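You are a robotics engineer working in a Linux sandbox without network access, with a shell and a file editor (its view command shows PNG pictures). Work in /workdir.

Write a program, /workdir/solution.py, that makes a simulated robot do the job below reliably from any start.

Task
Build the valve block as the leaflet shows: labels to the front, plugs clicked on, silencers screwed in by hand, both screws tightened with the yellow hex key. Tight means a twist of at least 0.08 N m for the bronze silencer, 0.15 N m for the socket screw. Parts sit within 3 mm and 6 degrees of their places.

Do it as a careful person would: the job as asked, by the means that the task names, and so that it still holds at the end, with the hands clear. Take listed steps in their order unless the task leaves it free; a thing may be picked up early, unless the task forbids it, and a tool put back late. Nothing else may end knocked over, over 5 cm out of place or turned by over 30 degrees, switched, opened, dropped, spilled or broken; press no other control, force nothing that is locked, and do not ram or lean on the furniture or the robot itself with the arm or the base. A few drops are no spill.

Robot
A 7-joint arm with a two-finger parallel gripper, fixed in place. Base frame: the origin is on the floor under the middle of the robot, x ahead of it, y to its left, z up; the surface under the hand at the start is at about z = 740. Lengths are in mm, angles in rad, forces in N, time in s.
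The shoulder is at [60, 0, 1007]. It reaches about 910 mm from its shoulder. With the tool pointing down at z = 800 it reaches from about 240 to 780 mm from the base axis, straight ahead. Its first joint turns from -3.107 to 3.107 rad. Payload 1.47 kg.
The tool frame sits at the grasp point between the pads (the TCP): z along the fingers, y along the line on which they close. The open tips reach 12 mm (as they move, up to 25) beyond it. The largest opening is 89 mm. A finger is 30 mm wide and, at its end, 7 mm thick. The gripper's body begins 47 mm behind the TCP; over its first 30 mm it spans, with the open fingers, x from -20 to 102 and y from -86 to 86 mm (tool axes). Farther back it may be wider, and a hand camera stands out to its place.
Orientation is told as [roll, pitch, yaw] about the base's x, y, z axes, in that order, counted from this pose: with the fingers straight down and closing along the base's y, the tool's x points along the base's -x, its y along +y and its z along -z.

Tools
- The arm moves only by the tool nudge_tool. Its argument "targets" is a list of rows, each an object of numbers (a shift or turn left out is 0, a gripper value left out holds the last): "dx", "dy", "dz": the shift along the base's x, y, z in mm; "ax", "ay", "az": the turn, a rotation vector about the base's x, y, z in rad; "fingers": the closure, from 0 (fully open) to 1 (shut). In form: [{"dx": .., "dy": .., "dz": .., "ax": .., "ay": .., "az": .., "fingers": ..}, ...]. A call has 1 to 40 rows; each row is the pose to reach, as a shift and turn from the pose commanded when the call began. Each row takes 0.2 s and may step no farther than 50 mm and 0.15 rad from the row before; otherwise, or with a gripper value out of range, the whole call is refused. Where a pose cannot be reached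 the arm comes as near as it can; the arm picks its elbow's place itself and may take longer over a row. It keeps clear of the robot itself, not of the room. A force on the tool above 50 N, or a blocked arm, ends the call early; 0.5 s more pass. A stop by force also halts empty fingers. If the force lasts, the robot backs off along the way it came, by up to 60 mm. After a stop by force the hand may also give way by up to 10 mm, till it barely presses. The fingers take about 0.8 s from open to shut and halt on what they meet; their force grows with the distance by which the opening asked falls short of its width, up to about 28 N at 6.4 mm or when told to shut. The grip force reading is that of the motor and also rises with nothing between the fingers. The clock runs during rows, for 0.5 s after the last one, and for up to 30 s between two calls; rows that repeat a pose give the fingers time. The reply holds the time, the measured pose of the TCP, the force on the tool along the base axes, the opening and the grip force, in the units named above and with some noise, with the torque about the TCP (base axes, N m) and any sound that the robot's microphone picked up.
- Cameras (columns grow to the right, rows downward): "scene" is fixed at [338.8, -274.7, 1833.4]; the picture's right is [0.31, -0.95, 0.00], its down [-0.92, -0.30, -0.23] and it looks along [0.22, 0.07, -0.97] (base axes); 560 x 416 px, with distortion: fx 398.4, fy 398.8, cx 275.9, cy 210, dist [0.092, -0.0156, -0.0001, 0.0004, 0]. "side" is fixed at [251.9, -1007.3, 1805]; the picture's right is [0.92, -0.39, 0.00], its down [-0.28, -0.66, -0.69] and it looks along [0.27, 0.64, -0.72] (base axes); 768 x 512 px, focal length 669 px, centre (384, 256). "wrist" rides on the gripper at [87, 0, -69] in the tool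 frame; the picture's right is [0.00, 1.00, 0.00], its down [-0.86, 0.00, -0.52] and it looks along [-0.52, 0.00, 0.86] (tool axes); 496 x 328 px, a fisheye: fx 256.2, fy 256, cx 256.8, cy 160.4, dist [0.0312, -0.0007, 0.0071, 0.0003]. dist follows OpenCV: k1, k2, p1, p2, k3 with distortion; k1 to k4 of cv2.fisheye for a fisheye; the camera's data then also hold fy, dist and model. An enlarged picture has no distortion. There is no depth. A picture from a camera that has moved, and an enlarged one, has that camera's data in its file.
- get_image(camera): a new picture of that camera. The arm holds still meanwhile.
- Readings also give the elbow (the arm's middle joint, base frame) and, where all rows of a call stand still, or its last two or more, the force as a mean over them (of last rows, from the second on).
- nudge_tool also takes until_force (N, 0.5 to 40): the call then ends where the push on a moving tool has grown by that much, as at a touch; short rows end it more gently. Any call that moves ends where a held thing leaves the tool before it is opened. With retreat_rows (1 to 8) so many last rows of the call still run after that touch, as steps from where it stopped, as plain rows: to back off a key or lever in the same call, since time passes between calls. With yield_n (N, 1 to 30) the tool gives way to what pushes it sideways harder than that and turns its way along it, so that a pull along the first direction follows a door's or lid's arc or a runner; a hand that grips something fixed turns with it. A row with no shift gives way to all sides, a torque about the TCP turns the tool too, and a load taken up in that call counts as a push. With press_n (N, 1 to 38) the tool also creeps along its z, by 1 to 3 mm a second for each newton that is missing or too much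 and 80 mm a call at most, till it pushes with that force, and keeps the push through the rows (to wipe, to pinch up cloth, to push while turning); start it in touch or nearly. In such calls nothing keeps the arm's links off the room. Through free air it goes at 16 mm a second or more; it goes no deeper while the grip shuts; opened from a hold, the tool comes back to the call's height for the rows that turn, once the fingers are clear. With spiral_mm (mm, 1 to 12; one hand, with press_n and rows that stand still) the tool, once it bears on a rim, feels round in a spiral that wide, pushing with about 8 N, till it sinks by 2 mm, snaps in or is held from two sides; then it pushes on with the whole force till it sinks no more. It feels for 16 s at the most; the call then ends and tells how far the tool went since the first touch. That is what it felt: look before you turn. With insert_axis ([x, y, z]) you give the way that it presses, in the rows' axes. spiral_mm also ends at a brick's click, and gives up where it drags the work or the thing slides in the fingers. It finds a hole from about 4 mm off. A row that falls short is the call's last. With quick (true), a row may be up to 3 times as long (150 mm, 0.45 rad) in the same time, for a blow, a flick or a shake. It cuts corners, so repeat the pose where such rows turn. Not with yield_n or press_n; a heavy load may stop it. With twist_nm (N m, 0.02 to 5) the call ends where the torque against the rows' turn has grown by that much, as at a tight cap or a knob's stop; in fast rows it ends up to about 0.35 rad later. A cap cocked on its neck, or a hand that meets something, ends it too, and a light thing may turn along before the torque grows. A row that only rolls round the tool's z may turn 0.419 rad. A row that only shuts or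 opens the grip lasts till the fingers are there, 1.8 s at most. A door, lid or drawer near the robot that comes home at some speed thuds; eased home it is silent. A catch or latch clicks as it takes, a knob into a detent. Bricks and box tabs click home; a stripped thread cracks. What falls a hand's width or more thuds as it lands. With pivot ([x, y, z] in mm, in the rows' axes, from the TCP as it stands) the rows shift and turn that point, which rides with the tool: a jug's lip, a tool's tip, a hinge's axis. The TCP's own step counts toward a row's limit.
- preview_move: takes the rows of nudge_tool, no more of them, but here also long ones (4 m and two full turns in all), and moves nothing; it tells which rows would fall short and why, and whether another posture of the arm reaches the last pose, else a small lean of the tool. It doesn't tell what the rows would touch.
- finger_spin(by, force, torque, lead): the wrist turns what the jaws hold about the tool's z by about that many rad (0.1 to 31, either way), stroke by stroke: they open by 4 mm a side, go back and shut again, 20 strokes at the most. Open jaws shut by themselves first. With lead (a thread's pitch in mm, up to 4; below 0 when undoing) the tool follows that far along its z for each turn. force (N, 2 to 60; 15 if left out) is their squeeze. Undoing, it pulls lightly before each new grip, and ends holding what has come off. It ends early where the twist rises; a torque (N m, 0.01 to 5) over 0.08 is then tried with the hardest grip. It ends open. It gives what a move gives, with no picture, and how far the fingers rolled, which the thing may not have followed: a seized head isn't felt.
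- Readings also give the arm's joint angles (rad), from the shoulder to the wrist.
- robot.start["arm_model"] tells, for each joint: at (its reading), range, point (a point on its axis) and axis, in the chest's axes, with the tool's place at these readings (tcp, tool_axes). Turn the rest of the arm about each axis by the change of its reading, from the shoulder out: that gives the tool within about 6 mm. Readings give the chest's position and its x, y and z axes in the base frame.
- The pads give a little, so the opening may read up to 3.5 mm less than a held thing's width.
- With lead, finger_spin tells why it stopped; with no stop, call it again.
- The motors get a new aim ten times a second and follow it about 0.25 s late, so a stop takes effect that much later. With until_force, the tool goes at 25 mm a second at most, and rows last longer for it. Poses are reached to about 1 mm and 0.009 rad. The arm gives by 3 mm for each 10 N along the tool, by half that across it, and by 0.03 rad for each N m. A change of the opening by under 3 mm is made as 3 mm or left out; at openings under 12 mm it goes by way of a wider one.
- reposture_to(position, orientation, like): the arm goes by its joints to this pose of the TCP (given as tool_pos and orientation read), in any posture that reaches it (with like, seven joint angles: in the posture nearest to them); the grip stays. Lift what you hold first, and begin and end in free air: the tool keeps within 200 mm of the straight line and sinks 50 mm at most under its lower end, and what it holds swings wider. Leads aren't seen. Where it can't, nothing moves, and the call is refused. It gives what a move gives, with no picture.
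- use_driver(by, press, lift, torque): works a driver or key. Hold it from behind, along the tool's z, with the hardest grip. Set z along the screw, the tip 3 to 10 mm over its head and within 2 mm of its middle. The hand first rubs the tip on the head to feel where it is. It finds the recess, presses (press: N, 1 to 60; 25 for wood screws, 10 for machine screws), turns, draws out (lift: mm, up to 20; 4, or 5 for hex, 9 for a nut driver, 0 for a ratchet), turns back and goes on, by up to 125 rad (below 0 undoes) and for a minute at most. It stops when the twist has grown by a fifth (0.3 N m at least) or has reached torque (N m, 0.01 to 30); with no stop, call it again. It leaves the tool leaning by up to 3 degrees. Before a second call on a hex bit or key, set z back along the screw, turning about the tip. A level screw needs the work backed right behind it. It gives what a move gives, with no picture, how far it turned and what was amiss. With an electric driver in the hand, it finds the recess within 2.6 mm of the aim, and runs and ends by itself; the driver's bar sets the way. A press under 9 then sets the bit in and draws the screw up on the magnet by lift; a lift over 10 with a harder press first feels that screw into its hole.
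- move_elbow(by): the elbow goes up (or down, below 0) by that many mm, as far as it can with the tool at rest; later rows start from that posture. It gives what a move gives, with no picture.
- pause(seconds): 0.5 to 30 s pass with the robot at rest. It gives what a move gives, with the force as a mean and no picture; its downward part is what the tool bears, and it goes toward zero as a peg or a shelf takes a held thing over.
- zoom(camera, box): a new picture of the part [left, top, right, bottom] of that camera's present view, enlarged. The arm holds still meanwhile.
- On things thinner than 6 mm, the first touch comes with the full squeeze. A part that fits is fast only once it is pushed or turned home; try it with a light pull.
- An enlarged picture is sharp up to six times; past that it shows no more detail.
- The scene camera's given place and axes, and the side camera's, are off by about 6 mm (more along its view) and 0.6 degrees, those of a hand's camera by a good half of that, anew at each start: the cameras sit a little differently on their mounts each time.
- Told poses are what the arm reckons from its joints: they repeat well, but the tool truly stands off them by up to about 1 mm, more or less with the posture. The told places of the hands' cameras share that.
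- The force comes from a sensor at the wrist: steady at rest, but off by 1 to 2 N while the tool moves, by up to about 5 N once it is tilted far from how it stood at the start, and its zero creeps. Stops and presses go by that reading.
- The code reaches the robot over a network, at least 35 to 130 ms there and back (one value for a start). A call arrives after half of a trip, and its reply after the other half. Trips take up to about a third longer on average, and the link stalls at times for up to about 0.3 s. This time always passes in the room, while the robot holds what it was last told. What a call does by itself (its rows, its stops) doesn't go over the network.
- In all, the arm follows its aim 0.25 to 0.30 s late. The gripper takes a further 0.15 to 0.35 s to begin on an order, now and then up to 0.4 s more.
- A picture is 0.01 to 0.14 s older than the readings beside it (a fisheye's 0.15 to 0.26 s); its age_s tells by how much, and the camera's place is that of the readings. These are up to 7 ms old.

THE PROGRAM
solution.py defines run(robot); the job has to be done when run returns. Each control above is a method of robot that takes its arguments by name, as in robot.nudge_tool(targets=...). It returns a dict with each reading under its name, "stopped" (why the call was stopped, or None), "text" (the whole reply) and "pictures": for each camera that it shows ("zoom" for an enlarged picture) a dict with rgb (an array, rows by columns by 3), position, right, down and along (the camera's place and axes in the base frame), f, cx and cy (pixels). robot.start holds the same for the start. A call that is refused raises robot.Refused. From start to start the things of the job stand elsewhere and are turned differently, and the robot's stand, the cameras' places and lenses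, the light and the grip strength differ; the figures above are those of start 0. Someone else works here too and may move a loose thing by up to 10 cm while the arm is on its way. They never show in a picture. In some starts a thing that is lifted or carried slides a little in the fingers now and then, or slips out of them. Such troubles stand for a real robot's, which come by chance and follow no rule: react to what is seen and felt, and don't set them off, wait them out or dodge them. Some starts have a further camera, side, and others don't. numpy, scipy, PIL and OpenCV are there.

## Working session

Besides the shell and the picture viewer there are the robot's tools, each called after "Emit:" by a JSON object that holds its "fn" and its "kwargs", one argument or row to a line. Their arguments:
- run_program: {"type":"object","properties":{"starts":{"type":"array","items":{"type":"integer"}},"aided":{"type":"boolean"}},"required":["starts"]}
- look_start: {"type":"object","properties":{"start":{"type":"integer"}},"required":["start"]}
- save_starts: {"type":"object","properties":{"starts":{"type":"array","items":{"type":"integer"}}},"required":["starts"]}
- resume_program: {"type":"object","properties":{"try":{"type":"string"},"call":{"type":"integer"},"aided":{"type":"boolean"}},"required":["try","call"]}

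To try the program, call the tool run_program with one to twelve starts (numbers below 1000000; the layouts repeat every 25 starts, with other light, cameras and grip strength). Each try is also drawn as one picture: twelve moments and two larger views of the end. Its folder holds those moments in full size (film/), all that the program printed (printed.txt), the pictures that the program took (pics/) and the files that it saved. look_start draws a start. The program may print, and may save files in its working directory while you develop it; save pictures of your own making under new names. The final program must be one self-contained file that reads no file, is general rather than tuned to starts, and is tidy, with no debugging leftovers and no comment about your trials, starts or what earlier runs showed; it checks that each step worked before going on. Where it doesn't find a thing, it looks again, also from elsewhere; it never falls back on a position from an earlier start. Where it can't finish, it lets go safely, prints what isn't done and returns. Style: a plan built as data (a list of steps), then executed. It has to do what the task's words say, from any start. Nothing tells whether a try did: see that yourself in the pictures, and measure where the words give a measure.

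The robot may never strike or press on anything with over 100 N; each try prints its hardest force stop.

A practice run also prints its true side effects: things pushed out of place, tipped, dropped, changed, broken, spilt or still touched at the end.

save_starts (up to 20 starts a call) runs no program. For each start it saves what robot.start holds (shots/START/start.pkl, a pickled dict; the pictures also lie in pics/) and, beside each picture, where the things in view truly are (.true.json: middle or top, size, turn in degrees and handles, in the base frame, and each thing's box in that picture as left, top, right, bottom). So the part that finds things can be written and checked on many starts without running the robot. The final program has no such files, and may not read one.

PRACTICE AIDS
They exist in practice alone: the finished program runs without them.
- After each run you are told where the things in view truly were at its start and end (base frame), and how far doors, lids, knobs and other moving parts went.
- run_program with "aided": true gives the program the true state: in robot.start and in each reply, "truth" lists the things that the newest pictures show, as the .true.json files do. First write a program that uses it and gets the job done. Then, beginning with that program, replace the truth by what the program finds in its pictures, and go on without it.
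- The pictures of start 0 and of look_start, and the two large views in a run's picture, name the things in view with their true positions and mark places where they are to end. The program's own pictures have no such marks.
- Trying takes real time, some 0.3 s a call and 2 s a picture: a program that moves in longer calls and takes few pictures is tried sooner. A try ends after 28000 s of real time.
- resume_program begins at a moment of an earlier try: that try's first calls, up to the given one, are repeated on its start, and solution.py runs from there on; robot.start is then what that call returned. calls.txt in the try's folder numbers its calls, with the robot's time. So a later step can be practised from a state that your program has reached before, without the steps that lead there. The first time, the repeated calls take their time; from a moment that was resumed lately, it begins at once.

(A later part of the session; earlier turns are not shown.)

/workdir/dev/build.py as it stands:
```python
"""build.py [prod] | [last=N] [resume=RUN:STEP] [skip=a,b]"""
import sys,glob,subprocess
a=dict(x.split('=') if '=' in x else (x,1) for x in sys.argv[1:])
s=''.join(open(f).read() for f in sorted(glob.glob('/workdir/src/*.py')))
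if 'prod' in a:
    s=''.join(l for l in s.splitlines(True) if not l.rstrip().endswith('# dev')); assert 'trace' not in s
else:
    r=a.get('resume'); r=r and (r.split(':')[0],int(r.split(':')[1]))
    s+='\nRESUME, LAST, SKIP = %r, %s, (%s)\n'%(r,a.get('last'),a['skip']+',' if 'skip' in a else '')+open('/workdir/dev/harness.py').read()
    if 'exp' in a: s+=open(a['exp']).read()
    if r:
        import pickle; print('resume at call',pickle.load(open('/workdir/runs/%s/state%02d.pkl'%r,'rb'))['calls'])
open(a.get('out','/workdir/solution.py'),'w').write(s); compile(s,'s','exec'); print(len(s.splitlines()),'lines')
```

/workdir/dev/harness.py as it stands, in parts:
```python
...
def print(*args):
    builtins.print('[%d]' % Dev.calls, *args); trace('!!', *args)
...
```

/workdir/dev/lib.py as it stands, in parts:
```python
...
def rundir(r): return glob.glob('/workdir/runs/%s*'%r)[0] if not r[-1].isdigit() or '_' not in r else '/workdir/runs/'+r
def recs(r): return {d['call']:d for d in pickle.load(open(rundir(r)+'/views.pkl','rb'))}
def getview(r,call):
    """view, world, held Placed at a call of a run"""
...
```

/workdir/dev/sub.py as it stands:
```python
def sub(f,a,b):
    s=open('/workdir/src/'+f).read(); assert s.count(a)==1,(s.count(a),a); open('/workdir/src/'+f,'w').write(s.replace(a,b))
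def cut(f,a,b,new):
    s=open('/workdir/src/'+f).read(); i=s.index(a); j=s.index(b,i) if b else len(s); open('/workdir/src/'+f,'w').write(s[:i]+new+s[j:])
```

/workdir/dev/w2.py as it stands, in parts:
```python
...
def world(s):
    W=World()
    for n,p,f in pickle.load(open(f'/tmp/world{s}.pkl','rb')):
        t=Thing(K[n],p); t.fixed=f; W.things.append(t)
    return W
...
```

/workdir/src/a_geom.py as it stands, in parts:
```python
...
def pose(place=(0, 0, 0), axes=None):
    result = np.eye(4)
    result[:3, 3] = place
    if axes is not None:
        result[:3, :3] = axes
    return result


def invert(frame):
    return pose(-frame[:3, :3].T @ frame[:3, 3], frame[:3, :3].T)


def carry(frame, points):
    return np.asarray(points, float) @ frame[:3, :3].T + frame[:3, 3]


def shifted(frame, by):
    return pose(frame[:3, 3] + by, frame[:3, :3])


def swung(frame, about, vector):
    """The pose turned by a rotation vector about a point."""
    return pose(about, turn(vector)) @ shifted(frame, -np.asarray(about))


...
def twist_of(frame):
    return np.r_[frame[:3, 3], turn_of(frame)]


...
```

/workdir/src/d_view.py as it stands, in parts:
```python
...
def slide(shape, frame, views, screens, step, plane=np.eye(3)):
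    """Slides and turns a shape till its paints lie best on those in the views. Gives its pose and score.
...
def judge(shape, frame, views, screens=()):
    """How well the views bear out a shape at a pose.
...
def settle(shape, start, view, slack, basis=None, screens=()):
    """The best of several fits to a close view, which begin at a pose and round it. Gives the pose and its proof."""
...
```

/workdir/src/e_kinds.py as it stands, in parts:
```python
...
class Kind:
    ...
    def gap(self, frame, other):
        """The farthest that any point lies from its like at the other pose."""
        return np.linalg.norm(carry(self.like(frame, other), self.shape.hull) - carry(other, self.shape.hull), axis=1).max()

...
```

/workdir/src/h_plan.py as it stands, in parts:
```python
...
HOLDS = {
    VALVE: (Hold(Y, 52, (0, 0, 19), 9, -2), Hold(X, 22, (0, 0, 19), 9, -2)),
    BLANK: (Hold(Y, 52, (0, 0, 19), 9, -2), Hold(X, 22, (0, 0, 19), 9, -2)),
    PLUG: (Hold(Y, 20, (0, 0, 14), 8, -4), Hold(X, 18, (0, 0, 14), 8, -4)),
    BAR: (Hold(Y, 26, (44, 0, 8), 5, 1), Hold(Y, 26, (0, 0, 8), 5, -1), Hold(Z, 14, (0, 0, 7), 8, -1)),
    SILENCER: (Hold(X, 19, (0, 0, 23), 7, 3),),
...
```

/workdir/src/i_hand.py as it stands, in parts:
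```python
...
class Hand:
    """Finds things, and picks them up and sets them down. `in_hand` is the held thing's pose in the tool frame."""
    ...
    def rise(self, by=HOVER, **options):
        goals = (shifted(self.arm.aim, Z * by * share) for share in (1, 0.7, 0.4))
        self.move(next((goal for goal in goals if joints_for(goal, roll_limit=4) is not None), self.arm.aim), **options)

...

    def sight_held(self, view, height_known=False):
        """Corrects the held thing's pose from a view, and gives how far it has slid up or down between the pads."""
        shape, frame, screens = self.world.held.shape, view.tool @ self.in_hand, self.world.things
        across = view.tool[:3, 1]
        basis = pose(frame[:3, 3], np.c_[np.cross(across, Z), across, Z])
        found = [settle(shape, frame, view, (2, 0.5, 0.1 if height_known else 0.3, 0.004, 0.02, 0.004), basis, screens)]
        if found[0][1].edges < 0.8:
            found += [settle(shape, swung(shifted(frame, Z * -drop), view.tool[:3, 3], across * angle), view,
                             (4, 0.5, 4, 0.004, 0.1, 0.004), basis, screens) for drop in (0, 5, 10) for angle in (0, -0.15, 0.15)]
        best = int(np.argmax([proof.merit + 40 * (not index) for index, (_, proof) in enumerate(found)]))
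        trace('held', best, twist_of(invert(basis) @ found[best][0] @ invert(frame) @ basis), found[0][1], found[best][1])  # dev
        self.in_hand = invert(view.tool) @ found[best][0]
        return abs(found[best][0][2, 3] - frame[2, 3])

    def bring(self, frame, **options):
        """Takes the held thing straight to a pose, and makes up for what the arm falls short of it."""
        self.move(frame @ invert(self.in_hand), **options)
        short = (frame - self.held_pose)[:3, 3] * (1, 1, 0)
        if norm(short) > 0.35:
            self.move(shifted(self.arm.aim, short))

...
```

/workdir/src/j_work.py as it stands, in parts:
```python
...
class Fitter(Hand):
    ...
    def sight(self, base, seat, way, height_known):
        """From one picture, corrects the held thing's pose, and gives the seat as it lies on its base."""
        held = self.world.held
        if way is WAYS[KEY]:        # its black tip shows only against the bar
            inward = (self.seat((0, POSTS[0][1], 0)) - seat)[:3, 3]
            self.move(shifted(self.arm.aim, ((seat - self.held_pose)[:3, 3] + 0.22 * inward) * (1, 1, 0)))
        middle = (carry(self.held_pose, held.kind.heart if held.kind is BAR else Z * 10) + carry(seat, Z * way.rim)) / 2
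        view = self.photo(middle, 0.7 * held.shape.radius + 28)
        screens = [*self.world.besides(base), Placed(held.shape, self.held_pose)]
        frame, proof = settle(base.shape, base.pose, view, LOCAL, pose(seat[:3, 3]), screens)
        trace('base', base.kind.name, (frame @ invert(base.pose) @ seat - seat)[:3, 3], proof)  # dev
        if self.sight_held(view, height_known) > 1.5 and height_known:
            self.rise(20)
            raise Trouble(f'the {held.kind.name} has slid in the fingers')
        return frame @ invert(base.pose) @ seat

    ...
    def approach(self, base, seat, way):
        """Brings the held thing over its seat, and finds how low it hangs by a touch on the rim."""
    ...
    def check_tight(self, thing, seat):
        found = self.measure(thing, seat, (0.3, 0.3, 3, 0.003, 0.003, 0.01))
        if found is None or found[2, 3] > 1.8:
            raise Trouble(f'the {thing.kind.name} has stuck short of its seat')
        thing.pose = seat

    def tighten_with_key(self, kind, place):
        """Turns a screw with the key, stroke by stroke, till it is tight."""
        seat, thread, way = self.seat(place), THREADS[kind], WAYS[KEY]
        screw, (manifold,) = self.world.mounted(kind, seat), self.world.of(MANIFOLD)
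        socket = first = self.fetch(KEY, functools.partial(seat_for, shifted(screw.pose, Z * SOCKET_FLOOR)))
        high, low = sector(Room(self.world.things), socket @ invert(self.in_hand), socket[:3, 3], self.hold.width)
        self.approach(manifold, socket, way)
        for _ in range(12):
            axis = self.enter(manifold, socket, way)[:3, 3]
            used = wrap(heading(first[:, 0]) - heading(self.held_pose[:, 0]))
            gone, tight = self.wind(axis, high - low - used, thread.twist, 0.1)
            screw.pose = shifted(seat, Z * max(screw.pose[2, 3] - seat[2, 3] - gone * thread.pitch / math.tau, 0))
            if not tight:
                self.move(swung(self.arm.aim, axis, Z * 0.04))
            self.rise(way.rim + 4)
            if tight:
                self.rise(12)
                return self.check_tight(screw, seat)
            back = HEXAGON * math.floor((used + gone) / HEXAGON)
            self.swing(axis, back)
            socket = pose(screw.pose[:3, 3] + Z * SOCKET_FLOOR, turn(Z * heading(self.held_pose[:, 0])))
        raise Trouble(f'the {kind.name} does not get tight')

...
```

View /workdir/view/a.png

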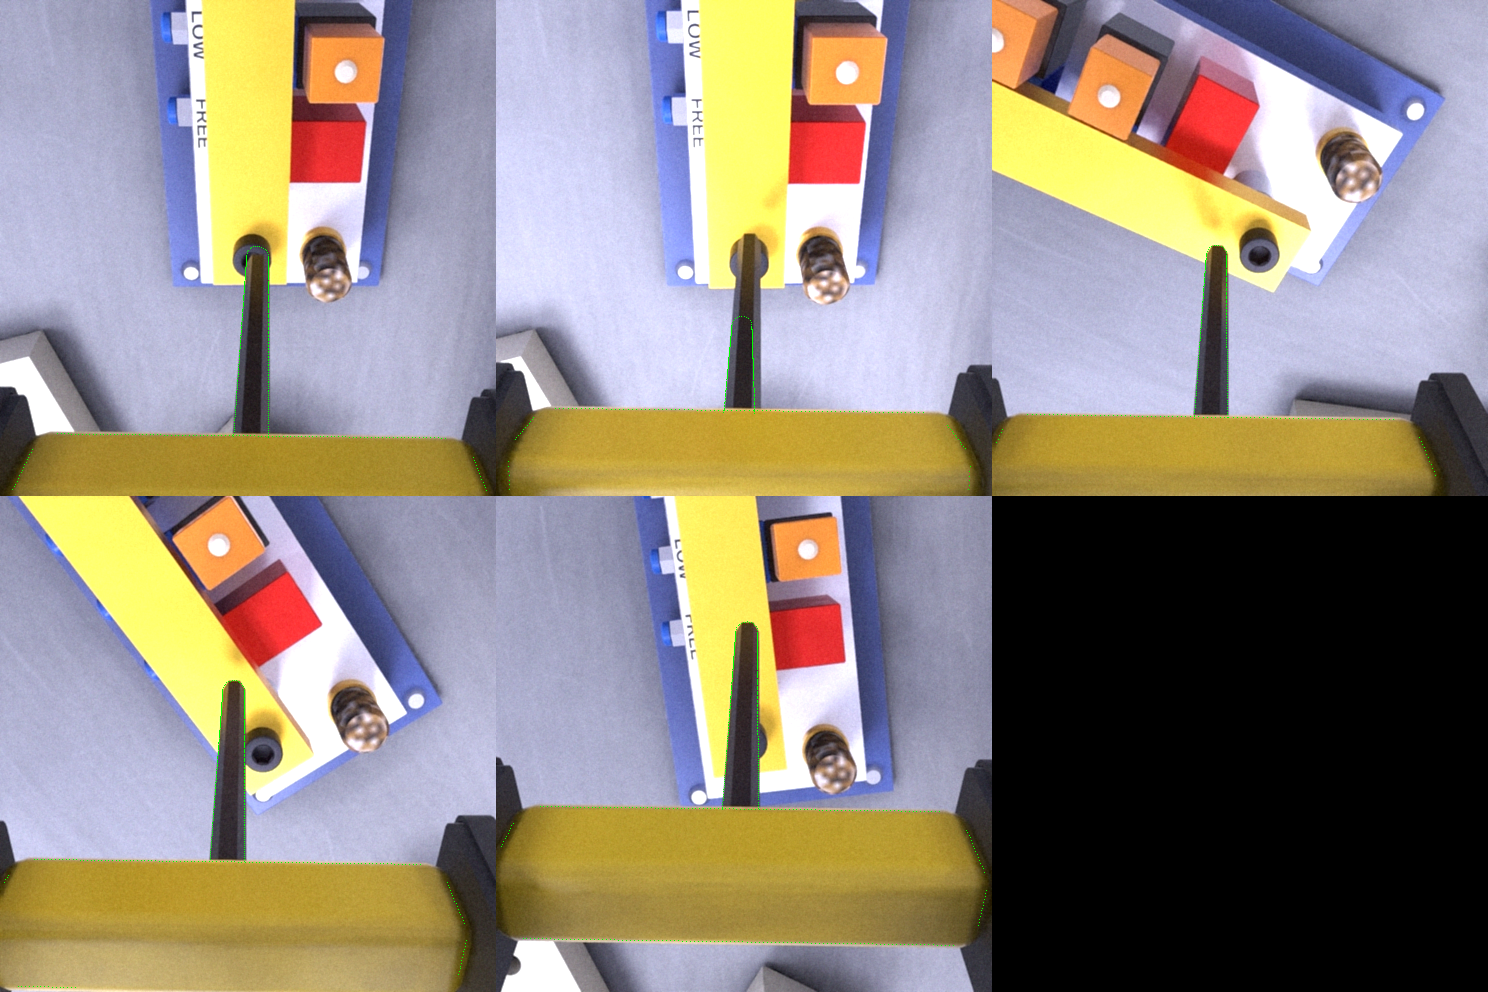

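```bash
cd /workdir && cat > /tmp/e2.py <<'EOF'
exec(open('/workdir/dev/sub.py').read())
cut('i_hand.py','    def sight_held(','    def bring(','''    def sight_held(self, view, height_known=False):
        """Corrects the held thing's pose from a view, and gives how far it has slid up or down between the pads."""
        held, frame, screens = self.world.held, view.tool @ self.in_hand, self.world.things
        across = view.tool[:3, 1]
        axes = np.c_[np.cross(across, Z), across, Z]
        slack = (2, 0.5, 0.1 if height_known else 0.3, 0.004, 0.02, 0.004)
        best, proof = settle(held.shape, frame, view, slack, pose(frame[:3, 3], axes), screens)
        merit = proof.merit + 40
        for drop, angle in itertools.product((0, 7), (0, -0.15, 0.15)) if proof.edges < 0.8 else ():
            start = swung(shifted(frame, Z * -drop), view.tool[:3, 3], across * angle)
            start = slide(held.shape, start, [view], screens, 3, np.roll(axes, 1, axis=1))[0]
            slid, rival = settle(held.shape, start, view, (2, 0.3, 2, 0.03, 0.04, 0.02), pose(carry(start, self.hold.heart), axes), screens)
            trace('  rival', drop, angle, twist_of(invert(pose(frame[:3, 3], axes)) @ slid @ invert(frame) @ pose(frame[:3, 3], axes)), rival, held.kind.gap(slid, frame))  # dev
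            if rival.merit - 3 * held.kind.gap(slid, frame) > merit:
                best, merit = slid, rival.merit - 3 * held.kind.gap(slid, frame)
        trace('held', int(merit != proof.merit + 40), twist_of(invert(pose(frame[:3, 3], axes)) @ best @ invert(frame) @ pose(frame[:3, 3], axes)), proof, judge(held.shape, best, [view], screens))  # dev
        self.in_hand = invert(view.tool) @ best
        return abs(best[2, 3] - frame[2, 3])

''')
EOF
python3 /tmp/e2.py; cat > dev/h2.py <<'EOF'
exec(open('/workdir/dev/lib.py').read())
import re,types
def fm(a):
    if isinstance(a,Proof): return 'P(p%.2f e%.2f m%d)'%(a.paint,a.edges,a.merit)
    if isinstance(a,np.ndarray): return str(a.round(2))
    return '%.1f'%a if isinstance(a,float) else str(a)
def redo(r,c,prior=None,verbose=False):
    global trace
    v,W,held=getview(r,c); W.held=held; buf=[]
    trace=lambda *a: buf.append(a)
    h=types.SimpleNamespace(world=W,in_hand=invert(v.tool)@held.pose if prior is None else prior,hold=min(HOLDS[held.kind],key=lambda h:abs(h.width-recs(r)[c]['opening'])))
    Hand.sight_held(h,v,False)
    lead=max([a[4].merit-3*a[5] for a in buf[:-1]],default=-999)-buf[-1][3].merit
    if verbose or lead>10:
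        print(r,c,held.kind.name,'lead %d'%lead,*map(fm,buf[-1]))
        if verbose>1:
            for a in buf[:-1]: print('   ',*map(fm,a))
    return h.in_hand
if __name__=='__main__':
  if sys.argv[1]=='key':
    p=recs('024_start10')[698]['held'][1]
    for c in (709,716,725,736,749): redo('024_start10',c,p,2)
  else:
    for r in sys.argv[1:]:
        calls=[int(l.split()[0]) for l in open(rundir(r)+'/log.txt') if ' held ' in l]
        for c in calls:
            if c in recs(r) and recs(r)[c]['held'] and not (r=='024_start10' and c>700): redo(r,c)
EOF
python3 dev/h2.py key; (python3 dev/h2.py 022_start1 022_start2 022_start9 > /tmp/o1 &  python3 dev/h2.py 022_start6 024_start10 024_start3 024_start9 > /tmp/o2; wait); cat /tmp/o1 /tmp/o2
```

```text
024_start10 709 hex key lead 199 held 1 [ 3.72  2.82  0.58  0.03 -0.02  0.02] P(p0.96 e0.50 m164) P(p0.97 e0.92 m378)
      rival 0 0 [ 3.72  2.82  0.58  0.03 -0.02  0.02] P(p0.97 e0.92 m378) 4.7
      rival 0 -0.1 [ 6.98  2.71  0.73  0.03 -0.05  0.02] P(p0.97 e0.89 m365) 7.5
      rival 0 0.1 [-1.89  2.74  3.41  0.03  0.01  0.02] P(p0.91 e0.85 m291) 5.1
      rival 7 0 [ 2.42  2.77  4.08  0.03 -0.04  0.02] P(p0.96 e0.92 m356) 6.2
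      rival 7 -0.1 [ 2.26  2.77  4.68  0.03 -0.04  0.02] P(p0.96 e0.93 m351) 7.0
      rival 7 0.1 [0.53 2.93 0.16 0.04 0.02 0.02] P(p0.94 e0.87 m332) 4.0
024_start10 716 hex key lead 205 held 1 [10.05  2.48  0.71  0.03 -0.08  0.02] P(p0.94 e0.48 m181) P(p0.97 e0.92 m418)
      rival 0 0 [ 7.43  2.2   0.51  0.03 -0.05  0.02] P(p0.97 e0.77 m341) 7.7
      rival 0 -0.1 [10.05  2.48  0.71  0.03 -0.08  0.02] P(p0.97 e0.92 m418) 10.3
      rival 0 0.1 [-16.76   2.09   4.82   0.03   0.17   0.02] P(p0.91 e0.55 m186) 17.4
      rival 7 0 [10.07  2.43  0.69  0.03 -0.08  0.02] P(p0.97 e0.89 m403) 10.3
      rival 7 -0.1 [ 7.41  2.26  0.53  0.03 -0.05  0.02] P(p0.97 e0.82 m367) 7.7
      rival 7 0.1 [ 1.97  2.76  5.77  0.04 -0.05  0.02] P(p0.95 e0.84 m326) 8.6
024_start10 725 hex key lead 204 held 1 [10.27  2.49  0.46  0.03 -0.09  0.01] P(p0.95 e0.50 m196) P(p0.97 e0.96 m432)
      rival 0 0 [ 4.37  2.73 -1.03  0.03 -0.01  0.02] P(p0.96 e0.84 m371) 5.3
      rival 0 -0.1 [10.27  2.49  0.46  0.03 -0.09  0.01] P(p0.97 e0.96 m432) 10.5
      rival 0 0.1 [-18.62   1.74   8.68   0.02   0.15   0.01] P(p0.92 e0.53 m176) 20.6
      rival 7 0 [10.35  2.5   0.26  0.03 -0.08  0.01] P(p0.96 e0.96 m430) 10.6
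      rival 7 -0.1 [10.24  2.48  0.54  0.03 -0.08  0.  ] P(p0.98 e0.96 m428) 10.4
      rival 7 0.1 [-26.41   1.75   4.15   0.02   0.31   0.01] P(p0.90 e0.59 m218) 26.4
024_start10 736 hex key lead 190 held 1 [ 9.55  2.44 -0.64  0.03 -0.08 -0.  ] P(p0.97 e0.50 m272) P(p0.99 e0.89 m492)
      rival 0 0 [ 9.55  2.44 -0.64  0.03 -0.08 -0.  ] P(p0.99 e0.89 m492) 9.8
      rival 0 -0.1 [ 9.58  2.44 -0.56  0.03 -0.08 -0.  ] P(p0.98 e0.88 m483) 9.8
      rival 0 0.1 [-3.5   2.66  1.23  0.03  0.06  0.  ] P(p0.95 e0.73 m381) 4.5
      rival 7 0 [ 9.54  2.44 -0.58  0.03 -0.08 -0.  ] P(p0.98 e0.88 m479) 9.8
      rival 7 -0.1 [26.93  0.66  1.8   0.01 -0.28 -0.02] P(p0.99 e0.74 m407) 26.7
      rival 7 0.1 [ 2.88  2.63 -0.67  0.03 -0.    0.  ] P(p0.97 e0.76 m417) 4.0
024_start10 749 hex key lead 272 held 1 [ 9.46  2.37 -1.68  0.02 -0.08 -0.01] P(p0.88 e0.56 m255) P(p0.97 e0.93 m558)
      rival 0 0 [ 9.65  2.37 -1.58  0.02 -0.08 -0.01] P(p0.96 e0.92 m542) 10.0
      rival 0 -0.1 [ 9.72  2.37 -1.68  0.02 -0.08 -0.01] P(p0.96 e0.92 m545) 10.0
      rival 0 0.1 [ 3.64  2.47  0.71  0.02 -0.02 -0.01] P(p0.93 e0.83 m462) 4.5
      rival 7 0 [ 9.69  2.37 -1.6   0.02 -0.08 -0.01] P(p0.96 e0.91 m538) 10.0
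      rival 7 -0.1 [10.3   2.35 -1.7   0.02 -0.09 -0.01] P(p0.96 e0.90 m529) 10.6
      rival 7 0.1 [ 9.46  2.37 -1.68  0.02 -0.08 -0.01] P(p0.97 e0.93 m558) 9.8
022_start1 236 valve lead 146 held 1 [-0.27 -0.07  1.46 -0.   -0.   -0.  ] P(p0.99 e0.77 m447) P(p1.00 e0.93 m599)
022_start1 320 plug lead 34 held 0 [ 0.37 -0.91  0.21 -0.   -0.04  0.  ] P(p0.97 e0.72 m94) P(p0.97 e0.72 m94)
022_start1 325 plug lead 25 held 0 [-0.1   0.14  0.1   0.    0.01  0.  ] P(p0.98 e0.72 m94) P(p0.98 e0.72 m94)
022_start1 360 plug lead 30 held 0 [ 0.23 -0.82  0.17  0.   -0.03  0.  ] P(p0.98 e0.75 m101) P(p0.98 e0.75 m101)
022_start1 365 plug lead 26 held 0 [ 0.45  0.04  0.12 -0.    0.   -0.  ] P(p0.98 e0.70 m91) P(p0.98 e0.70 m91)
022_start1 390 plug lead 23 held 0 [-0.   -0.83  0.13  0.   -0.03  0.  ] P(p0.98 e0.74 m98) P(p0.98 e0.74 m98)
022_start1 396 plug lead 21 held 0 [0.36 0.01 0.13 0.   0.   0.  ] P(p0.97 e0.71 m92) P(p0.97 e0.71 m92)
022_start1 509 screw lead 20 held 0 [ 0.49 -0.54  0.    0.   -0.05 -0.  ] P(p0.98 e0.75 m75) P(p0.98 e0.75 m75)
022_start1 1002 hex key lead 160 held 1 [-3.95 -0.11  1.97  0.    0.06  0.01] P(p0.33 e0.76 m100) P(p0.93 e0.92 m274)
022_start2 189 valve lead 102 held 1 [-0.02  0.22  1.05  0.   -0.01  0.  ] P(p0.99 e0.79 m431) P(p0.99 e0.91 m536)
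022_start2 244 valve lead 95 held 1 [-0.54 -0.26  1.15 -0.01  0.01 -0.01] P(p0.99 e0.72 m392) P(p0.98 e0.84 m492)
022_start2 389 plug lead 10 held 0 [-0.53  0.49 -0.01 -0.    0.01 -0.  ] P(p0.97 e0.78 m125) P(p0.97 e0.78 m125)
022_start2 395 plug lead 17 held 0 [ 0.1   0.04 -0.01 -0.   -0.01 -0.  ] P(p0.98 e0.77 m124) P(p0.98 e0.77 m124)
022_start2 436 screw lead 17 held 0 [ 0.6   0.31 -0.06  0.   -0.02  0.  ] P(p0.94 e0.66 m51) P(p0.94 e0.66 m51)
022_start2 439 screw lead 13 held 0 [-0.06  0.09 -0.06 -0.    0.   -0.  ] P(p0.95 e0.66 m51) P(p0.95 e0.66 m51)
022_start2 921 hex key lead 185 held 1 [-0.98 -0.06  3.05 -0.   -0.02 -0.01] P(p0.35 e0.71 m81) P(p0.85 e0.98 m281)
022_start6 225 valve lead 116 held 1 [-0.42 -0.12  1.58 -0.01  0.   -0.01] P(p0.99 e0.77 m418) P(p0.99 e0.90 m540)
022_start6 321 plug lead 12 held 0 [-0.18 -0.18  0.01  0.    0.01  0.  ] P(p0.98 e0.79 m129) P(p0.98 e0.79 m129)
022_start6 403 plug lead 13 held 0 [-0.39 -0.19 -0.02  0.    0.01  0.  ] P(p0.97 e0.79 m130) P(p0.97 e0.79 m130)
022_start6 409 plug lead 17 held 0 [ 0.13 -0.   -0.01 -0.    0.    0.  ] P(p0.98 e0.78 m128) P(p0.98 e0.78 m128)
022_start6 466 screw lead 11 held 0 [ 0.68 -0.19 -0.05  0.   -0.02  0.  ] P(p0.95 e0.70 m60) P(p0.95 e0.70 m60)
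022_start6 524 screw lead 26 held 0 [-0.31 -0.18 -0.06  0.   -0.03  0.  ] P(p0.98 e0.73 m67) P(p0.98 e0.73 m67)
022_start6 833 hex key lead 86 held 1 [-1.87  0.28  3.73  0.   -0.    0.  ] P(p0.37 e0.73 m88) P(p0.89 e0.99 m187)
024_start10 337 plug lead 17 held 0 [ 0.08  0.34  0.02 -0.    0.   -0.  ] P(p0.97 e0.78 m126) P(p0.97 e0.78 m126)
024_start10 343 plug lead 14 held 0 [ 0.17  0.06  0.03 -0.   -0.01 -0.  ] P(p0.98 e0.78 m127) P(p0.98 e0.78 m127)
024_start10 352 plug lead 12 held 0 [-0.04  0.01  0.02 -0.    0.   -0.  ] P(p0.98 e0.80 m132) P(p0.98 e0.80 m132)
024_start10 356 plug lead 21 held 0 [-0.    0.03  0.02 -0.   -0.01 -0.  ] P(p0.98 e0.78 m126) P(p0.98 e0.78 m126)
024_start10 381 plug lead 14 held 0 [-0.2   0.36  0.02 -0.    0.   -0.  ] P(p0.98 e0.80 m131) P(p0.98 e0.80 m131)
024_start10 386 plug lead 17 held 0 [ 0.1   0.05  0.04 -0.    0.01 -0.  ] P(p0.98 e0.80 m132) P(p0.98 e0.80 m132)
024_start10 390 plug lead 24 held 0 [-0.16  0.03  0.   -0.   -0.   -0.  ] P(p0.98 e0.78 m125) P(p0.98 e0.78 m125)
024_start10 435 screw lead 20 held 0 [ 0.39  0.28 -0.07 -0.   -0.02 -0.  ] P(p0.94 e0.62 m45) P(p0.94 e0.62 m45)
024_start10 438 screw lead 14 held 0 [-0.06  0.06 -0.07 -0.   -0.   -0.  ] P(p0.94 e0.63 m47) P(p0.94 e0.63 m47)
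024_start10 494 screw lead 14 held 0 [ 0.47  0.32 -0.02  0.   -0.03  0.  ] P(p0.98 e0.70 m62) P(p0.98 e0.70 m62)
```

```bash
cd /workdir && for a in "022_start1 228 244" "022_start2 182 197" "022_start2 238 252" "022_start6 218 232"; do set -- $a; echo $a; awk -v a=$2 -v b=$3 '$1>=a && $1<=b' runs/$1/log.txt | sed 's/stopped in row [0-9]*: the //' | cut -c1-130; done
```

```text
022_start1 228 244
 230  431.3 base manifold [-0.13  0.05  0.01] P(a6145 s0.42 p0.91 e0.85 m518)
 230  431.3 held 0 [-0.23 -0.58  0.02][0.001 0.013 0.   ] P(a1854 s0.88 p0.99 e0.98 m681) P(a1854 s0.88 p0.99 e0.98 m681)
 234  438.8 rim 1.038 force on the tool changed by as much as was asked
 236  439.7 base manifold [0.36 0.25 0.01] P(a5155 s0.40 p0.93 e0.83 m442)
 236  439.7 held 0 [ 1.11 -0.02  0.05][-0.001 -0.013 -0.001] P(a1874 s0.89 p0.99 e0.73 m409) P(a1874 s0.89 p0.99 e0.73 m409)
 238  447.3 tap [0. 0. 0.] [ 0.47  0.82 -1.18] [0.  0.2 0.1]
 239  449.2 home -1.168 []
 242  451.4 measured valve [ 0.07  0.29 -0.01] [0.16 0.59 0.27][-0.002 -0.006  0.002] P(a1982 s1.00 p1.00 e0.96 m703)
 242  451.4 ==== step 8 put the blanking block on station 4 cpu 83
022_start2 182 197
 184  376.8 base manifold [-0.08  0.08 -0.  ] P(a6885 s0.51 p1.00 e0.84 m673)
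 184  376.8 held 0 [ 0.5   0.49 -0.05][0.    0.006 0.001] P(a1848 s0.88 p0.99 e0.89 m553) P(a1848 s0.88 p0.99 e0.89 m553)
 187  382.9 rim 1.035 force on the tool changed by as much as was asked
 189  384.0 base manifold [-0.02 -0.14  0.01] P(a7556 s0.50 p0.99 e0.76 m616)
 189  384.0 held 0 [0.99 0.19 0.03][ 0.001 -0.006  0.001] P(a1695 s0.88 p0.99 e0.77 m411) P(a1695 s0.88 p0.99 e0.77 m411)
 192  389.9 tap [0. 0. 0.] [ 0.52 -0.72  5.2 ] [ 0.1 -0.3 -0.8]
 195  395.0 tap [1.3 0.  0. ] [ 0.46 -1.42 -1.  ] [ 0.9 -0.3  1.7]
 196  397.1 home -1.080 []
022_start2 238 252
 239  469.1 base manifold [-0.44 -0.26  0.  ] P(a6010 s0.40 p0.94 e0.77 m470)
 239  469.1 held 0 [0.73 0.43 0.08][-0.     0.013 -0.003] P(a1910 s0.89 p0.99 e0.87 m478) P(a1910 s0.89 p0.99 e0.87 m478)
 242  475.9 rim 0.883 force on the tool changed by as much as was asked
 244  477.0 base manifold [-0.64 -0.26  0.02] P(a4891 s0.35 p0.90 e0.84 m363)
 244  477.0 held 0 [ 1.07 -0.06  0.05][-0.001 -0.014 -0.001] P(a1926 s0.90 p0.99 e0.68 m355) P(a1926 s0.90 p0.99 e0.68 m355)
 247  484.5 tap [0. 0. 0.] [ 0.43 -0.51  7.09] [-0.3  0.1  0.4]
 251  490.7 tap [1.3 0.  0. ] [ 0.72  1.26 -1.01] [0.  0.5 0.4]
 252  492.7 home -1.080 []
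022_start6 218 232
 220  440.3 base manifold [-0.35 -0.08  0.01] P(a5561 s0.40 p0.98 e0.88 m600)
 220  440.3 held 0 [ 0.02 -0.22 -0.04][ 0.001  0.011 -0.001] P(a1848 s0.89 p1.00 e0.93 m564) P(a1848 s0.89 p1.00 e0.93 m564)
 223  446.7 rim 1.173 force on the tool changed by as much as was asked
 225  447.7 base manifold [ 0.14 -0.27 -0.  ] P(a5355 s0.42 p0.99 e0.77 m427)
 225  447.7 held 0 [ 1.03 -0.02  0.04][-0.001 -0.011 -0.001] P(a1855 s0.89 p0.99 e0.75 m404) P(a1855 s0.89 p0.99 e0.75 m404)
 227  453.8 tap [0. 0. 0.] [-0.56  0.88  4.63] [-0.5  1.6 -0.9]
 231  460.1 tap [1.3 0.  0. ] [ 0.35  1.38 -0.97] [-0.6 -0.4  0.8]
 232  462.1 home -0.977 []
```

```bash
cd /workdir && cat > /tmp/e3.py <<'EOF'
exec(open('/workdir/dev/sub.py').read())
sub('j_work.py',"self.sight_held(view, height_known) > 1.5 and","self.sight_held(view, height_known) > 2 and")
sub('j_work.py',"""        self.approach(manifold, socket, way)
        for _ in range(12):""","""        self.world.held.failures += 0.5
        self.approach(manifold, socket, way)
        for _ in range(12):""")
sub('j_work.py',"""                self.rise(12)
                return self.check_tight(screw, seat)""","""                self.world.held.failures = 0
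                self.rise(12)
                return self.check_tight(screw, seat)""")
sub('i_hand.py',"            trace('  rival', drop, angle, twist_of(invert(pose(frame[:3, 3], axes)) @ slid @ invert(frame) @ pose(frame[:3, 3], axes)), rival, held.kind.gap(slid, frame))  # dev\n","")
EOF
python3 /tmp/e3.py; python3 dev/build.py
```

```text
1918 lines
```

Emit:
{"fn": "run_program", "kwargs": {
  "starts": [100,109,103,104]
}}

```text
start 100: the program ran to its end; ended at 1194 s after 678 calls; force stops 0; side effects: none; picture: runs/025_start100/film.png
truly, at the start (base frame, mm): air valve middle [752.0, 191.0, 760.0], turned -117.0 degrees; air valve middle [770.0, 118.0, 760.0], turned -109.0 degrees; air valve middle [658.0, 73.0, 760.0], turned -76.0 degrees; blanking block middle [676.0, 314.0, 757.0], turned 173.0 degrees; clamp bar middle [390.0, -218.0, 747.0], turned 39.0 degrees; indicator plug middle [536.0, 89.0, 749.0], turned 167.0 degrees; indicator plug middle [698.0, 125.0, 753.0], turned -64.0 degrees; indicator plug middle [645.0, 10.0, 753.0], turned -99.0 degrees; bronze silencer middle [554.0, -422.0, 778.0], turned -101.0 degrees; socket screw middle [538.0, -505.0, 761.0], turned -101.0 degrees; bronze silencer middle [546.0, -463.0, 778.0], turned -101.0 degrees; socket screw middle [531.0, -546.0, 761.0], turned -101.0 degrees
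truly, at the end (base frame, mm): air valve middle [640.0, -196.0, 796.0], turned -89.0 degrees; air valve middle [640.0, -163.0, 796.0], turned -89.0 degrees; air valve middle [640.0, -132.0, 796.0], turned -90.0 degrees; blanking block middle [640.0, -228.0, 793.0], turned -90.0 degrees; clamp bar middle [628.0, -179.0, 817.0], turned 90.0 degrees; indicator plug middle [654.0, -196.0, 823.0], turned 91.0 degrees; indicator plug middle [654.0, -132.0, 823.0], turned -90.0 degrees; indicator plug middle [654.0, -163.0, 823.0], turned 91.0 degrees; bronze silencer middle [658.0, -78.0, 789.0], turned -77.0 degrees; socket screw middle [628.0, -102.0, 821.0], turned 2.0 degrees; bronze silencer middle [658.0, -282.0, 789.0], turned -29.0 degrees; socket screw middle [657.0, -363.0, 752.0], turned 174.0 degrees
[25] find the parts: the views of the manifold disagree
[402] put a plug on valve 3: the plug is not on its seat
[431] put a plug on valve 3: the plug is not where it was
[547] see that plug 3 has clicked on: the plug has not clicked on
[551] see that plug 3 has clicked on: the plug has not clicked on
[555] see that plug 3 has clicked on: the plug has not clicked on
[656] start the right screw in its post: the screw slipped out of the fingers
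[661] start the right screw in its post: no sure way to pick the screw was found
[665] start the right screw in its post: no sure way to pick the screw was found
[667] start the right screw in its post: no sure way to pick the screw was found
[669] start the right screw in its post: no sure way to pick the screw was found
[671] start the right screw in its post: no sure way to pick the screw was found
[673] start the right screw in its post: no sure way to pick the screw was found
[675] start the right screw in its post: no sure way to pick the screw was found
[678] Not done from step 18 start the right screw in its post

start 109: the program ran to its end; ended at 1302 s after 781 calls; force stops 0; side effects: none; picture: runs/025_start109/film.png
truly, at the start (base frame, mm): air valve middle [757.0, 340.0, 760.0], turned -74.0 degrees; air valve middle [695.0, 270.0, 760.0], turned -113.0 degrees; air valve middle [723.0, 169.0, 760.0], turned -91.0 degrees; blanking block middle [670.0, 368.0, 757.0], turned -9.0 degrees; clamp bar middle [482.0, 246.0, 747.0], turned -139.0 degrees; indicator plug middle [592.0, 292.0, 753.0], turned -93.0 degrees; indicator plug middle [634.0, 228.0, 753.0], turned -58.0 degrees; indicator plug middle [501.0, 81.0, 753.0], turned -115.0 degrees; bronze silencer middle [537.0, -258.0, 778.0], turned -55.0 degrees; socket screw middle [585.0, -326.0, 761.0], turned -55.0 degrees; bronze silencer middle [561.0, -292.0, 778.0], turned -55.0 degrees; socket screw middle [609.0, -361.0, 761.0], turned -55.0 degrees
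truly, at the end (base frame, mm): air valve middle [640.0, -46.0, 796.0], turned -90.0 degrees; air valve middle [640.0, -14.0, 796.0], turned -90.0 degrees; air valve middle [640.0, 19.0, 796.0], turned -90.0 degrees; blanking block middle [640.0, -78.0, 793.0], turned -90.0 degrees; clamp bar middle [627.0, -30.0, 817.0], turned 90.0 degrees; indicator plug middle [654.0, -46.0, 823.0], turned 90.0 degrees; indicator plug middle [654.0, -14.0, 823.0], turned -90.0 degrees; indicator plug middle [654.0, 19.0, 823.0], turned 90.0 degrees; bronze silencer middle [658.0, 72.0, 789.0], turned -60.0 degrees; socket screw middle [628.0, 48.0, 819.0], turned 12.0 degrees; bronze silencer middle [658.0, -132.0, 789.0], turned 25.0 degrees; socket screw middle [628.0, -108.0, 820.0], turned -43.0 degrees; t-handle hex key middle [725.0, -220.0, 801.0], turned -106.0 degrees; key holder middle [725.0, -220.0, 766.0], turned -106.0 degrees; parts holder middle [573.0, -309.0, 753.0], turned -55.0 degrees; leaflet middle [900.0, 58.0, 873.0], turned -97.0 degrees
[93] start the right silencer in its port: the silencer slipped out of the fingers
[620] tighten the left screw with the key: the screw has stuck short of its seat
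[781] done

start 103: the program ran to its end; ended at 1374 s after 744 calls; force stops 0; side effects: none; picture: runs/025_start103/film.png
truly, at the start (base frame, mm): air valve middle [712.0, 275.0, 760.0], turned 81.0 degrees; air valve middle [660.0, 139.0, 760.0], turned -71.0 degrees; air valve middle [721.0, 94.0, 760.0], turned -89.0 degrees; blanking block middle [574.0, 289.0, 757.0], turned -7.0 degrees; clamp bar middle [433.0, -122.0, 747.0], turned 62.0 degrees; indicator plug middle [550.0, 186.0, 753.0], turned -109.0 degrees; indicator plug middle [603.0, 183.0, 753.0], turned -80.0 degrees; indicator plug middle [522.0, -12.0, 749.0], turned -19.0 degrees; bronze silencer middle [524.0, -375.0, 778.0], turned -55.0 degrees; socket screw middle [571.0, -444.0, 761.0], turned -55.0 degrees; bronze silencer middle [547.0, -409.0, 778.0], turned -55.0 degrees; socket screw middle [595.0, -479.0, 761.0], turned -55.0 degrees
truly, at the end (base frame, mm): air valve middle [641.0, -146.0, 796.0], turned -90.0 degrees; air valve middle [640.0, -113.0, 796.0], turned -90.0 degrees; air valve middle [640.0, -82.0, 796.0], turned -90.0 degrees; blanking block middle [640.0, -178.0, 793.0], turned -90.0 degrees; clamp bar middle [628.0, -130.0, 818.0], turned 90.0 degrees; indicator plug middle [654.0, -82.0, 823.0], turned -90.0 degrees; indicator plug middle [654.0, -114.0, 823.0], turned 90.0 degrees; indicator plug middle [655.0, -146.0, 823.0], turned 90.0 degrees; bronze silencer middle [658.0, -28.0, 789.0], turned -60.0 degrees; socket screw middle [628.0, -52.0, 819.0], turned 13.0 degrees; bronze silencer middle [658.0, -232.0, 789.0], turned -5.0 degrees; socket screw middle [628.0, -208.0, 821.0], turned 89.0 degrees; leaflet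 middle [881.0, -18.0, 873.0], turned -91.0 degrees; t-handle hex key middle [437.0, -259.0, 748.0], turned -179.0 degrees
[284] put a plug on valve 2: the fingers did not find the plug as it was seen
[319] put a plug on valve 3: the plug is not where it was
[602] tighten the left screw with the key: the hex key has slid in the fingers
[727] tighten the left screw with the key: the screw does not get tight
[736] tighten the left screw with the key: the hand did not get there: None
[736] tighten the left screw with the key: there is no place to put the hex key down
[736] tighten the left screw with the key: there is no place to put the hex key down
[736] tighten the left screw with the key: there is no place to put the hex key down
[736] tighten the left screw with the key: there is no place to put the hex key down
[736] tighten the left screw with the key: there is no place to put the hex key down
[744] Not done from step 20 tighten the left screw with the key

start 104: the program ran to its end; ended at 949 s after 493 calls; force stops 0; side effects: none; picture: runs/025_start104/film.png
truly, at the start (base frame, mm): air valve middle [770.0, 155.0, 760.0], turned -122.0 degrees; air valve middle [742.0, 206.0, 760.0], turned -85.0 degrees; air valve middle [664.0, 128.0, 760.0], turned -83.0 degrees; blanking block middle [522.0, 238.0, 757.0], turned -63.0 degrees; clamp bar middle [452.0, -20.0, 747.0], turned -69.0 degrees; indicator plug middle [540.0, 179.0, 749.0], turned 170.0 degrees; indicator plug middle [613.0, 213.0, 753.0], turned -114.0 degrees; indicator plug middle [699.0, 168.0, 753.0], turned -88.0 degrees; bronze silencer middle [534.0, -212.0, 778.0], turned -55.0 degrees; socket screw middle [582.0, -281.0, 761.0], turned -55.0 degrees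; bronze silencer middle [558.0, -247.0, 778.0], turned -55.0 degrees; socket screw middle [606.0, -315.0, 761.0], turned -55.0 degrees
truly, at the end (base frame, mm): air valve middle [640.0, -64.0, 796.0], turned -90.0 degrees; air valve middle [641.0, -96.0, 796.0], turned -90.0 degrees; air valve middle [640.0, -31.0, 796.0], turned -90.0 degrees; blanking block middle [640.0, -128.0, 793.0], turned -90.0 degrees; clamp bar middle [628.0, -80.0, 817.0], turned -90.0 degrees; indicator plug middle [655.0, -96.0, 823.0], turned 90.0 degrees; indicator plug middle [654.0, -31.0, 823.0], turned -90.0 degrees; indicator plug middle [654.0, -64.0, 823.0], turned -90.0 degrees; bronze silencer middle [658.0, 22.0, 789.0], turned -71.0 degrees; socket screw middle [628.0, -2.0, 821.0], turned 74.0 degrees; bronze silencer middle [658.0, -182.0, 789.0], turned -18.0 degrees; socket screw middle [682.0, -387.0, 745.0], turned -121.0 degrees; t-handle hex key middle [711.0, -273.0, 801.0], turned -69.0 degrees; parts holder middle [570.0, -264.0, 753.0], turned -55.0 degrees; key holder middle [711.0, -273.0, 766.0], turned -69.0 degrees
[245] put the blanking block on station 4: the blanking block is not where it was
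[472] start the right screw in its post: the screw slipped out of the fingers
[478] start the right screw in its post: no sure way to pick the screw was found
[480] start the right screw in its post: no sure way to pick the screw was found
[482] start the right screw in its post: no sure way to pick the screw was found
[484] start the right screw in its post: no sure way to pick the screw was found
[486] start the right screw in its post: no sure way to pick the screw was found
[488] start the right screw in its post: no sure way to pick the screw was found
[490] start the right screw in its post: no sure way to pick the screw was found
[493] Not done from step 18 start the right screw in its post
```

```bash
cd /workdir; L(){ awk -v a=$2 -v b=$3 '$1>=a && $1<=b' runs/$1/log.txt | sed 's/stopped in row [0-9]*: the //' | cut -c1-${4:-170}; }; L 025_start100 0 26 | grep -v noticed; L 025_start100 645 680; echo; L 025_start104 462 493
```

```text
   0    0.0 ==== step 0 find the parts cpu 0
  25   34.3 calib 5 0.963
  25   34.3 calib 5 0.685
  25   34.3 calib 5 0.950
  25   34.3 calib 5 0.621
  25   34.3 calibrated inf <[ 640.7 -174.   776. ] yaw -1.57 zz 1.00> <[ 86.6  -0.  -69.3] yaw 1.57 zz 0.86>
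  25   34.3 !! find the parts: the views of the manifold disagree
 647 1133.2 measured screw [ 0.2  -0.57  0.01] [-0.05 -0.02  1.5 ][ 0.    -0.001 -0.004] P(a184 s1.00 p0.79 e0.97 m82)
 647 1133.2 ==== step 18 start the right screw in its post cpu 122
 650 1137.8 examined screw <[ 529.5 -545.6  766.1] yaw 2.52 zz 1.00> P(a180 s1.00 p0.97 e0.97 m88) [(0, 0)]
 650 1137.8 pick screw <[ 529.5 -545.6  766.1] yaw -0.46 zz 1.00> 13 <[ 0.   2.1 28.3] yaw 1.57 zz -1.00> None
 653 1142.6 before closing P(a179 s1.00 p0.87 e0.96 m82) 0.576
 656 1147.8 >> heard: thud
 656 1147.8 >> stopped: the held thing left the tool
 656 1147.8 !! start the right screw in its post: the screw slipped out of the fingers
 658 1149.3 noticed screw <[ 655.4 -363.3  746.3] yaw -3.01 zz 0.15> P(a231 s1.00 p0.97 e0.81 m89)
 661 1163.2 examined screw <[ 655.6 -362.2  748. ] yaw -2.97 zz -1.00> P(a208 s1.00 p0.89 e0.78 m80) [(0, 0), (53, 29)]
 661 1163.2 !! start the right screw in its post: no sure way to pick the screw was found
 665 1170.7 examined screw <[ 655.4 -361.7  748. ] yaw -0.13 zz -1.00> P(a184 s1.00 p0.93 e0.79 m83) [(6, 0)]
 665 1170.7 !! start the right screw in its post: no sure way to pick the screw was found
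 667 1173.9 examined screw <[ 655.3 -362.1  748.1] yaw -3.02 zz -1.00> P(a185 s1.00 p0.94 e0.77 m77) [(10, 0)]
 667 1173.9 !! start the right screw in its post: no sure way to pick the screw was found
 669 1177.3 examined screw <[ 655.3 -362.1  748. ] yaw -3.10 zz -1.00> P(a185 s1.00 p0.93 e0.79 m81) [(3, 0)]
 669 1177.3 !! start the right screw in its post: no sure way to pick the screw was found
 671 1180.7 examined screw <[ 655.3 -362.   748. ] yaw -0.25 zz -1.00> P(a184 s1.00 p0.93 e0.77 m78) [(0, 0)]
 671 1180.7 !! start the right screw in its post: no sure way to pick the screw was found
 673 1184.2 examined screw <[ 655.3 -362.1  748. ] yaw 2.83 zz -1.00> P(a185 s1.00 p0.93 e0.78 m81) [(1, 0)]
 673 1184.2 !! start the right screw in its post: no sure way to pick the screw was found
 675 1187.7 examined screw <[ 655.3 -362.   748. ] yaw 2.81 zz -1.00> P(a184 s1.00 p0.92 e0.79 m82) [(1, 0)]
 675 1187.7 !! start the right screw in its post: no sure way to pick the screw was found
 678 1193.6 !! Not done from step 18 start the right screw in its post

 464  833.9 measured screw [-0.42  0.27 -0.  ] [-0.07  0.07  1.41][-0.    -0.001 -0.005] P(a184 s1.00 p0.82 e0.97 m82)
 464  833.9 ==== step 18 start the right screw in its post cpu 95
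 467  841.3 examined screw <[ 606.6 -315.8  766.1] yaw 0.15 zz 1.00> P(a180 s1.00 p0.99 e0.99 m91) [(0, 0)]
 467  841.3 pick screw <[ 606.6 -315.8  766.2] yaw 2.09 zz 1.00> 13 <[ 0.  0. 27.] yaw 1.57 zz -1.00> None
 470  846.4 before closing P(a182 s1.00 p0.99 e0.99 m91) 0.195
 472  849.4 >> held thing left the tool
 472  849.4 !! start the right screw in its post: the screw slipped out of the fingers
 475  855.6 noticed screw <[ 685.9 -386.1  746.3] yaw 2.02 zz 0.15> P(a257 s1.00 p0.86 e0.55 m30)
 478  867.0 examined screw <[ 678.2 -386.3  746.3] yaw -1.92 zz 0.15> P(a260 s1.00 p0.94 e0.68 m64) []
 478  867.0 !! start the right screw in its post: no sure way to pick the screw was found
 480  879.3 examined screw <[ 678.3 -386.3  746.3] yaw -1.92 zz 0.15> P(a260 s1.00 p0.94 e0.67 m61) []
 480  879.3 !! start the right screw in its post: no sure way to pick the screw was found
 482  891.7 examined screw <[ 678.4 -386.2  746.3] yaw -1.92 zz 0.15> P(a260 s1.00 p0.94 e0.65 m56) []
 482  891.7 !! start the right screw in its post: no sure way to pick the screw was found
 484  903.3 examined screw <[ 678.4 -386.2  746.3] yaw -1.93 zz 0.15> P(a259 s1.00 p0.94 e0.76 m84) []
 484  903.3 !! start the right screw in its post: no sure way to pick the screw was found
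 486  915.0 examined screw <[ 678.3 -386.2  746.4] yaw 1.24 zz 0.16> P(a259 s1.00 p0.95 e0.71 m72) []
 486  915.0 !! start the right screw in its post: no sure way to pick the screw was found
 488  927.1 examined screw <[ 678.4 -386.1  746.3] yaw -1.92 zz 0.15> P(a260 s1.00 p0.94 e0.67 m60) []
 488  927.1 !! start the right screw in its post: no sure way to pick the screw was found
 490  939.5 examined screw <[ 678.4 -386.1  746.3] yaw -1.92 zz 0.15> P(a259 s1.00 p0.94 e0.68 m64) []
 490  939.5 !! start the right screw in its post: no sure way to pick the screw was found
 493  949.2 !! Not done from step 18 start the right screw in its post
```

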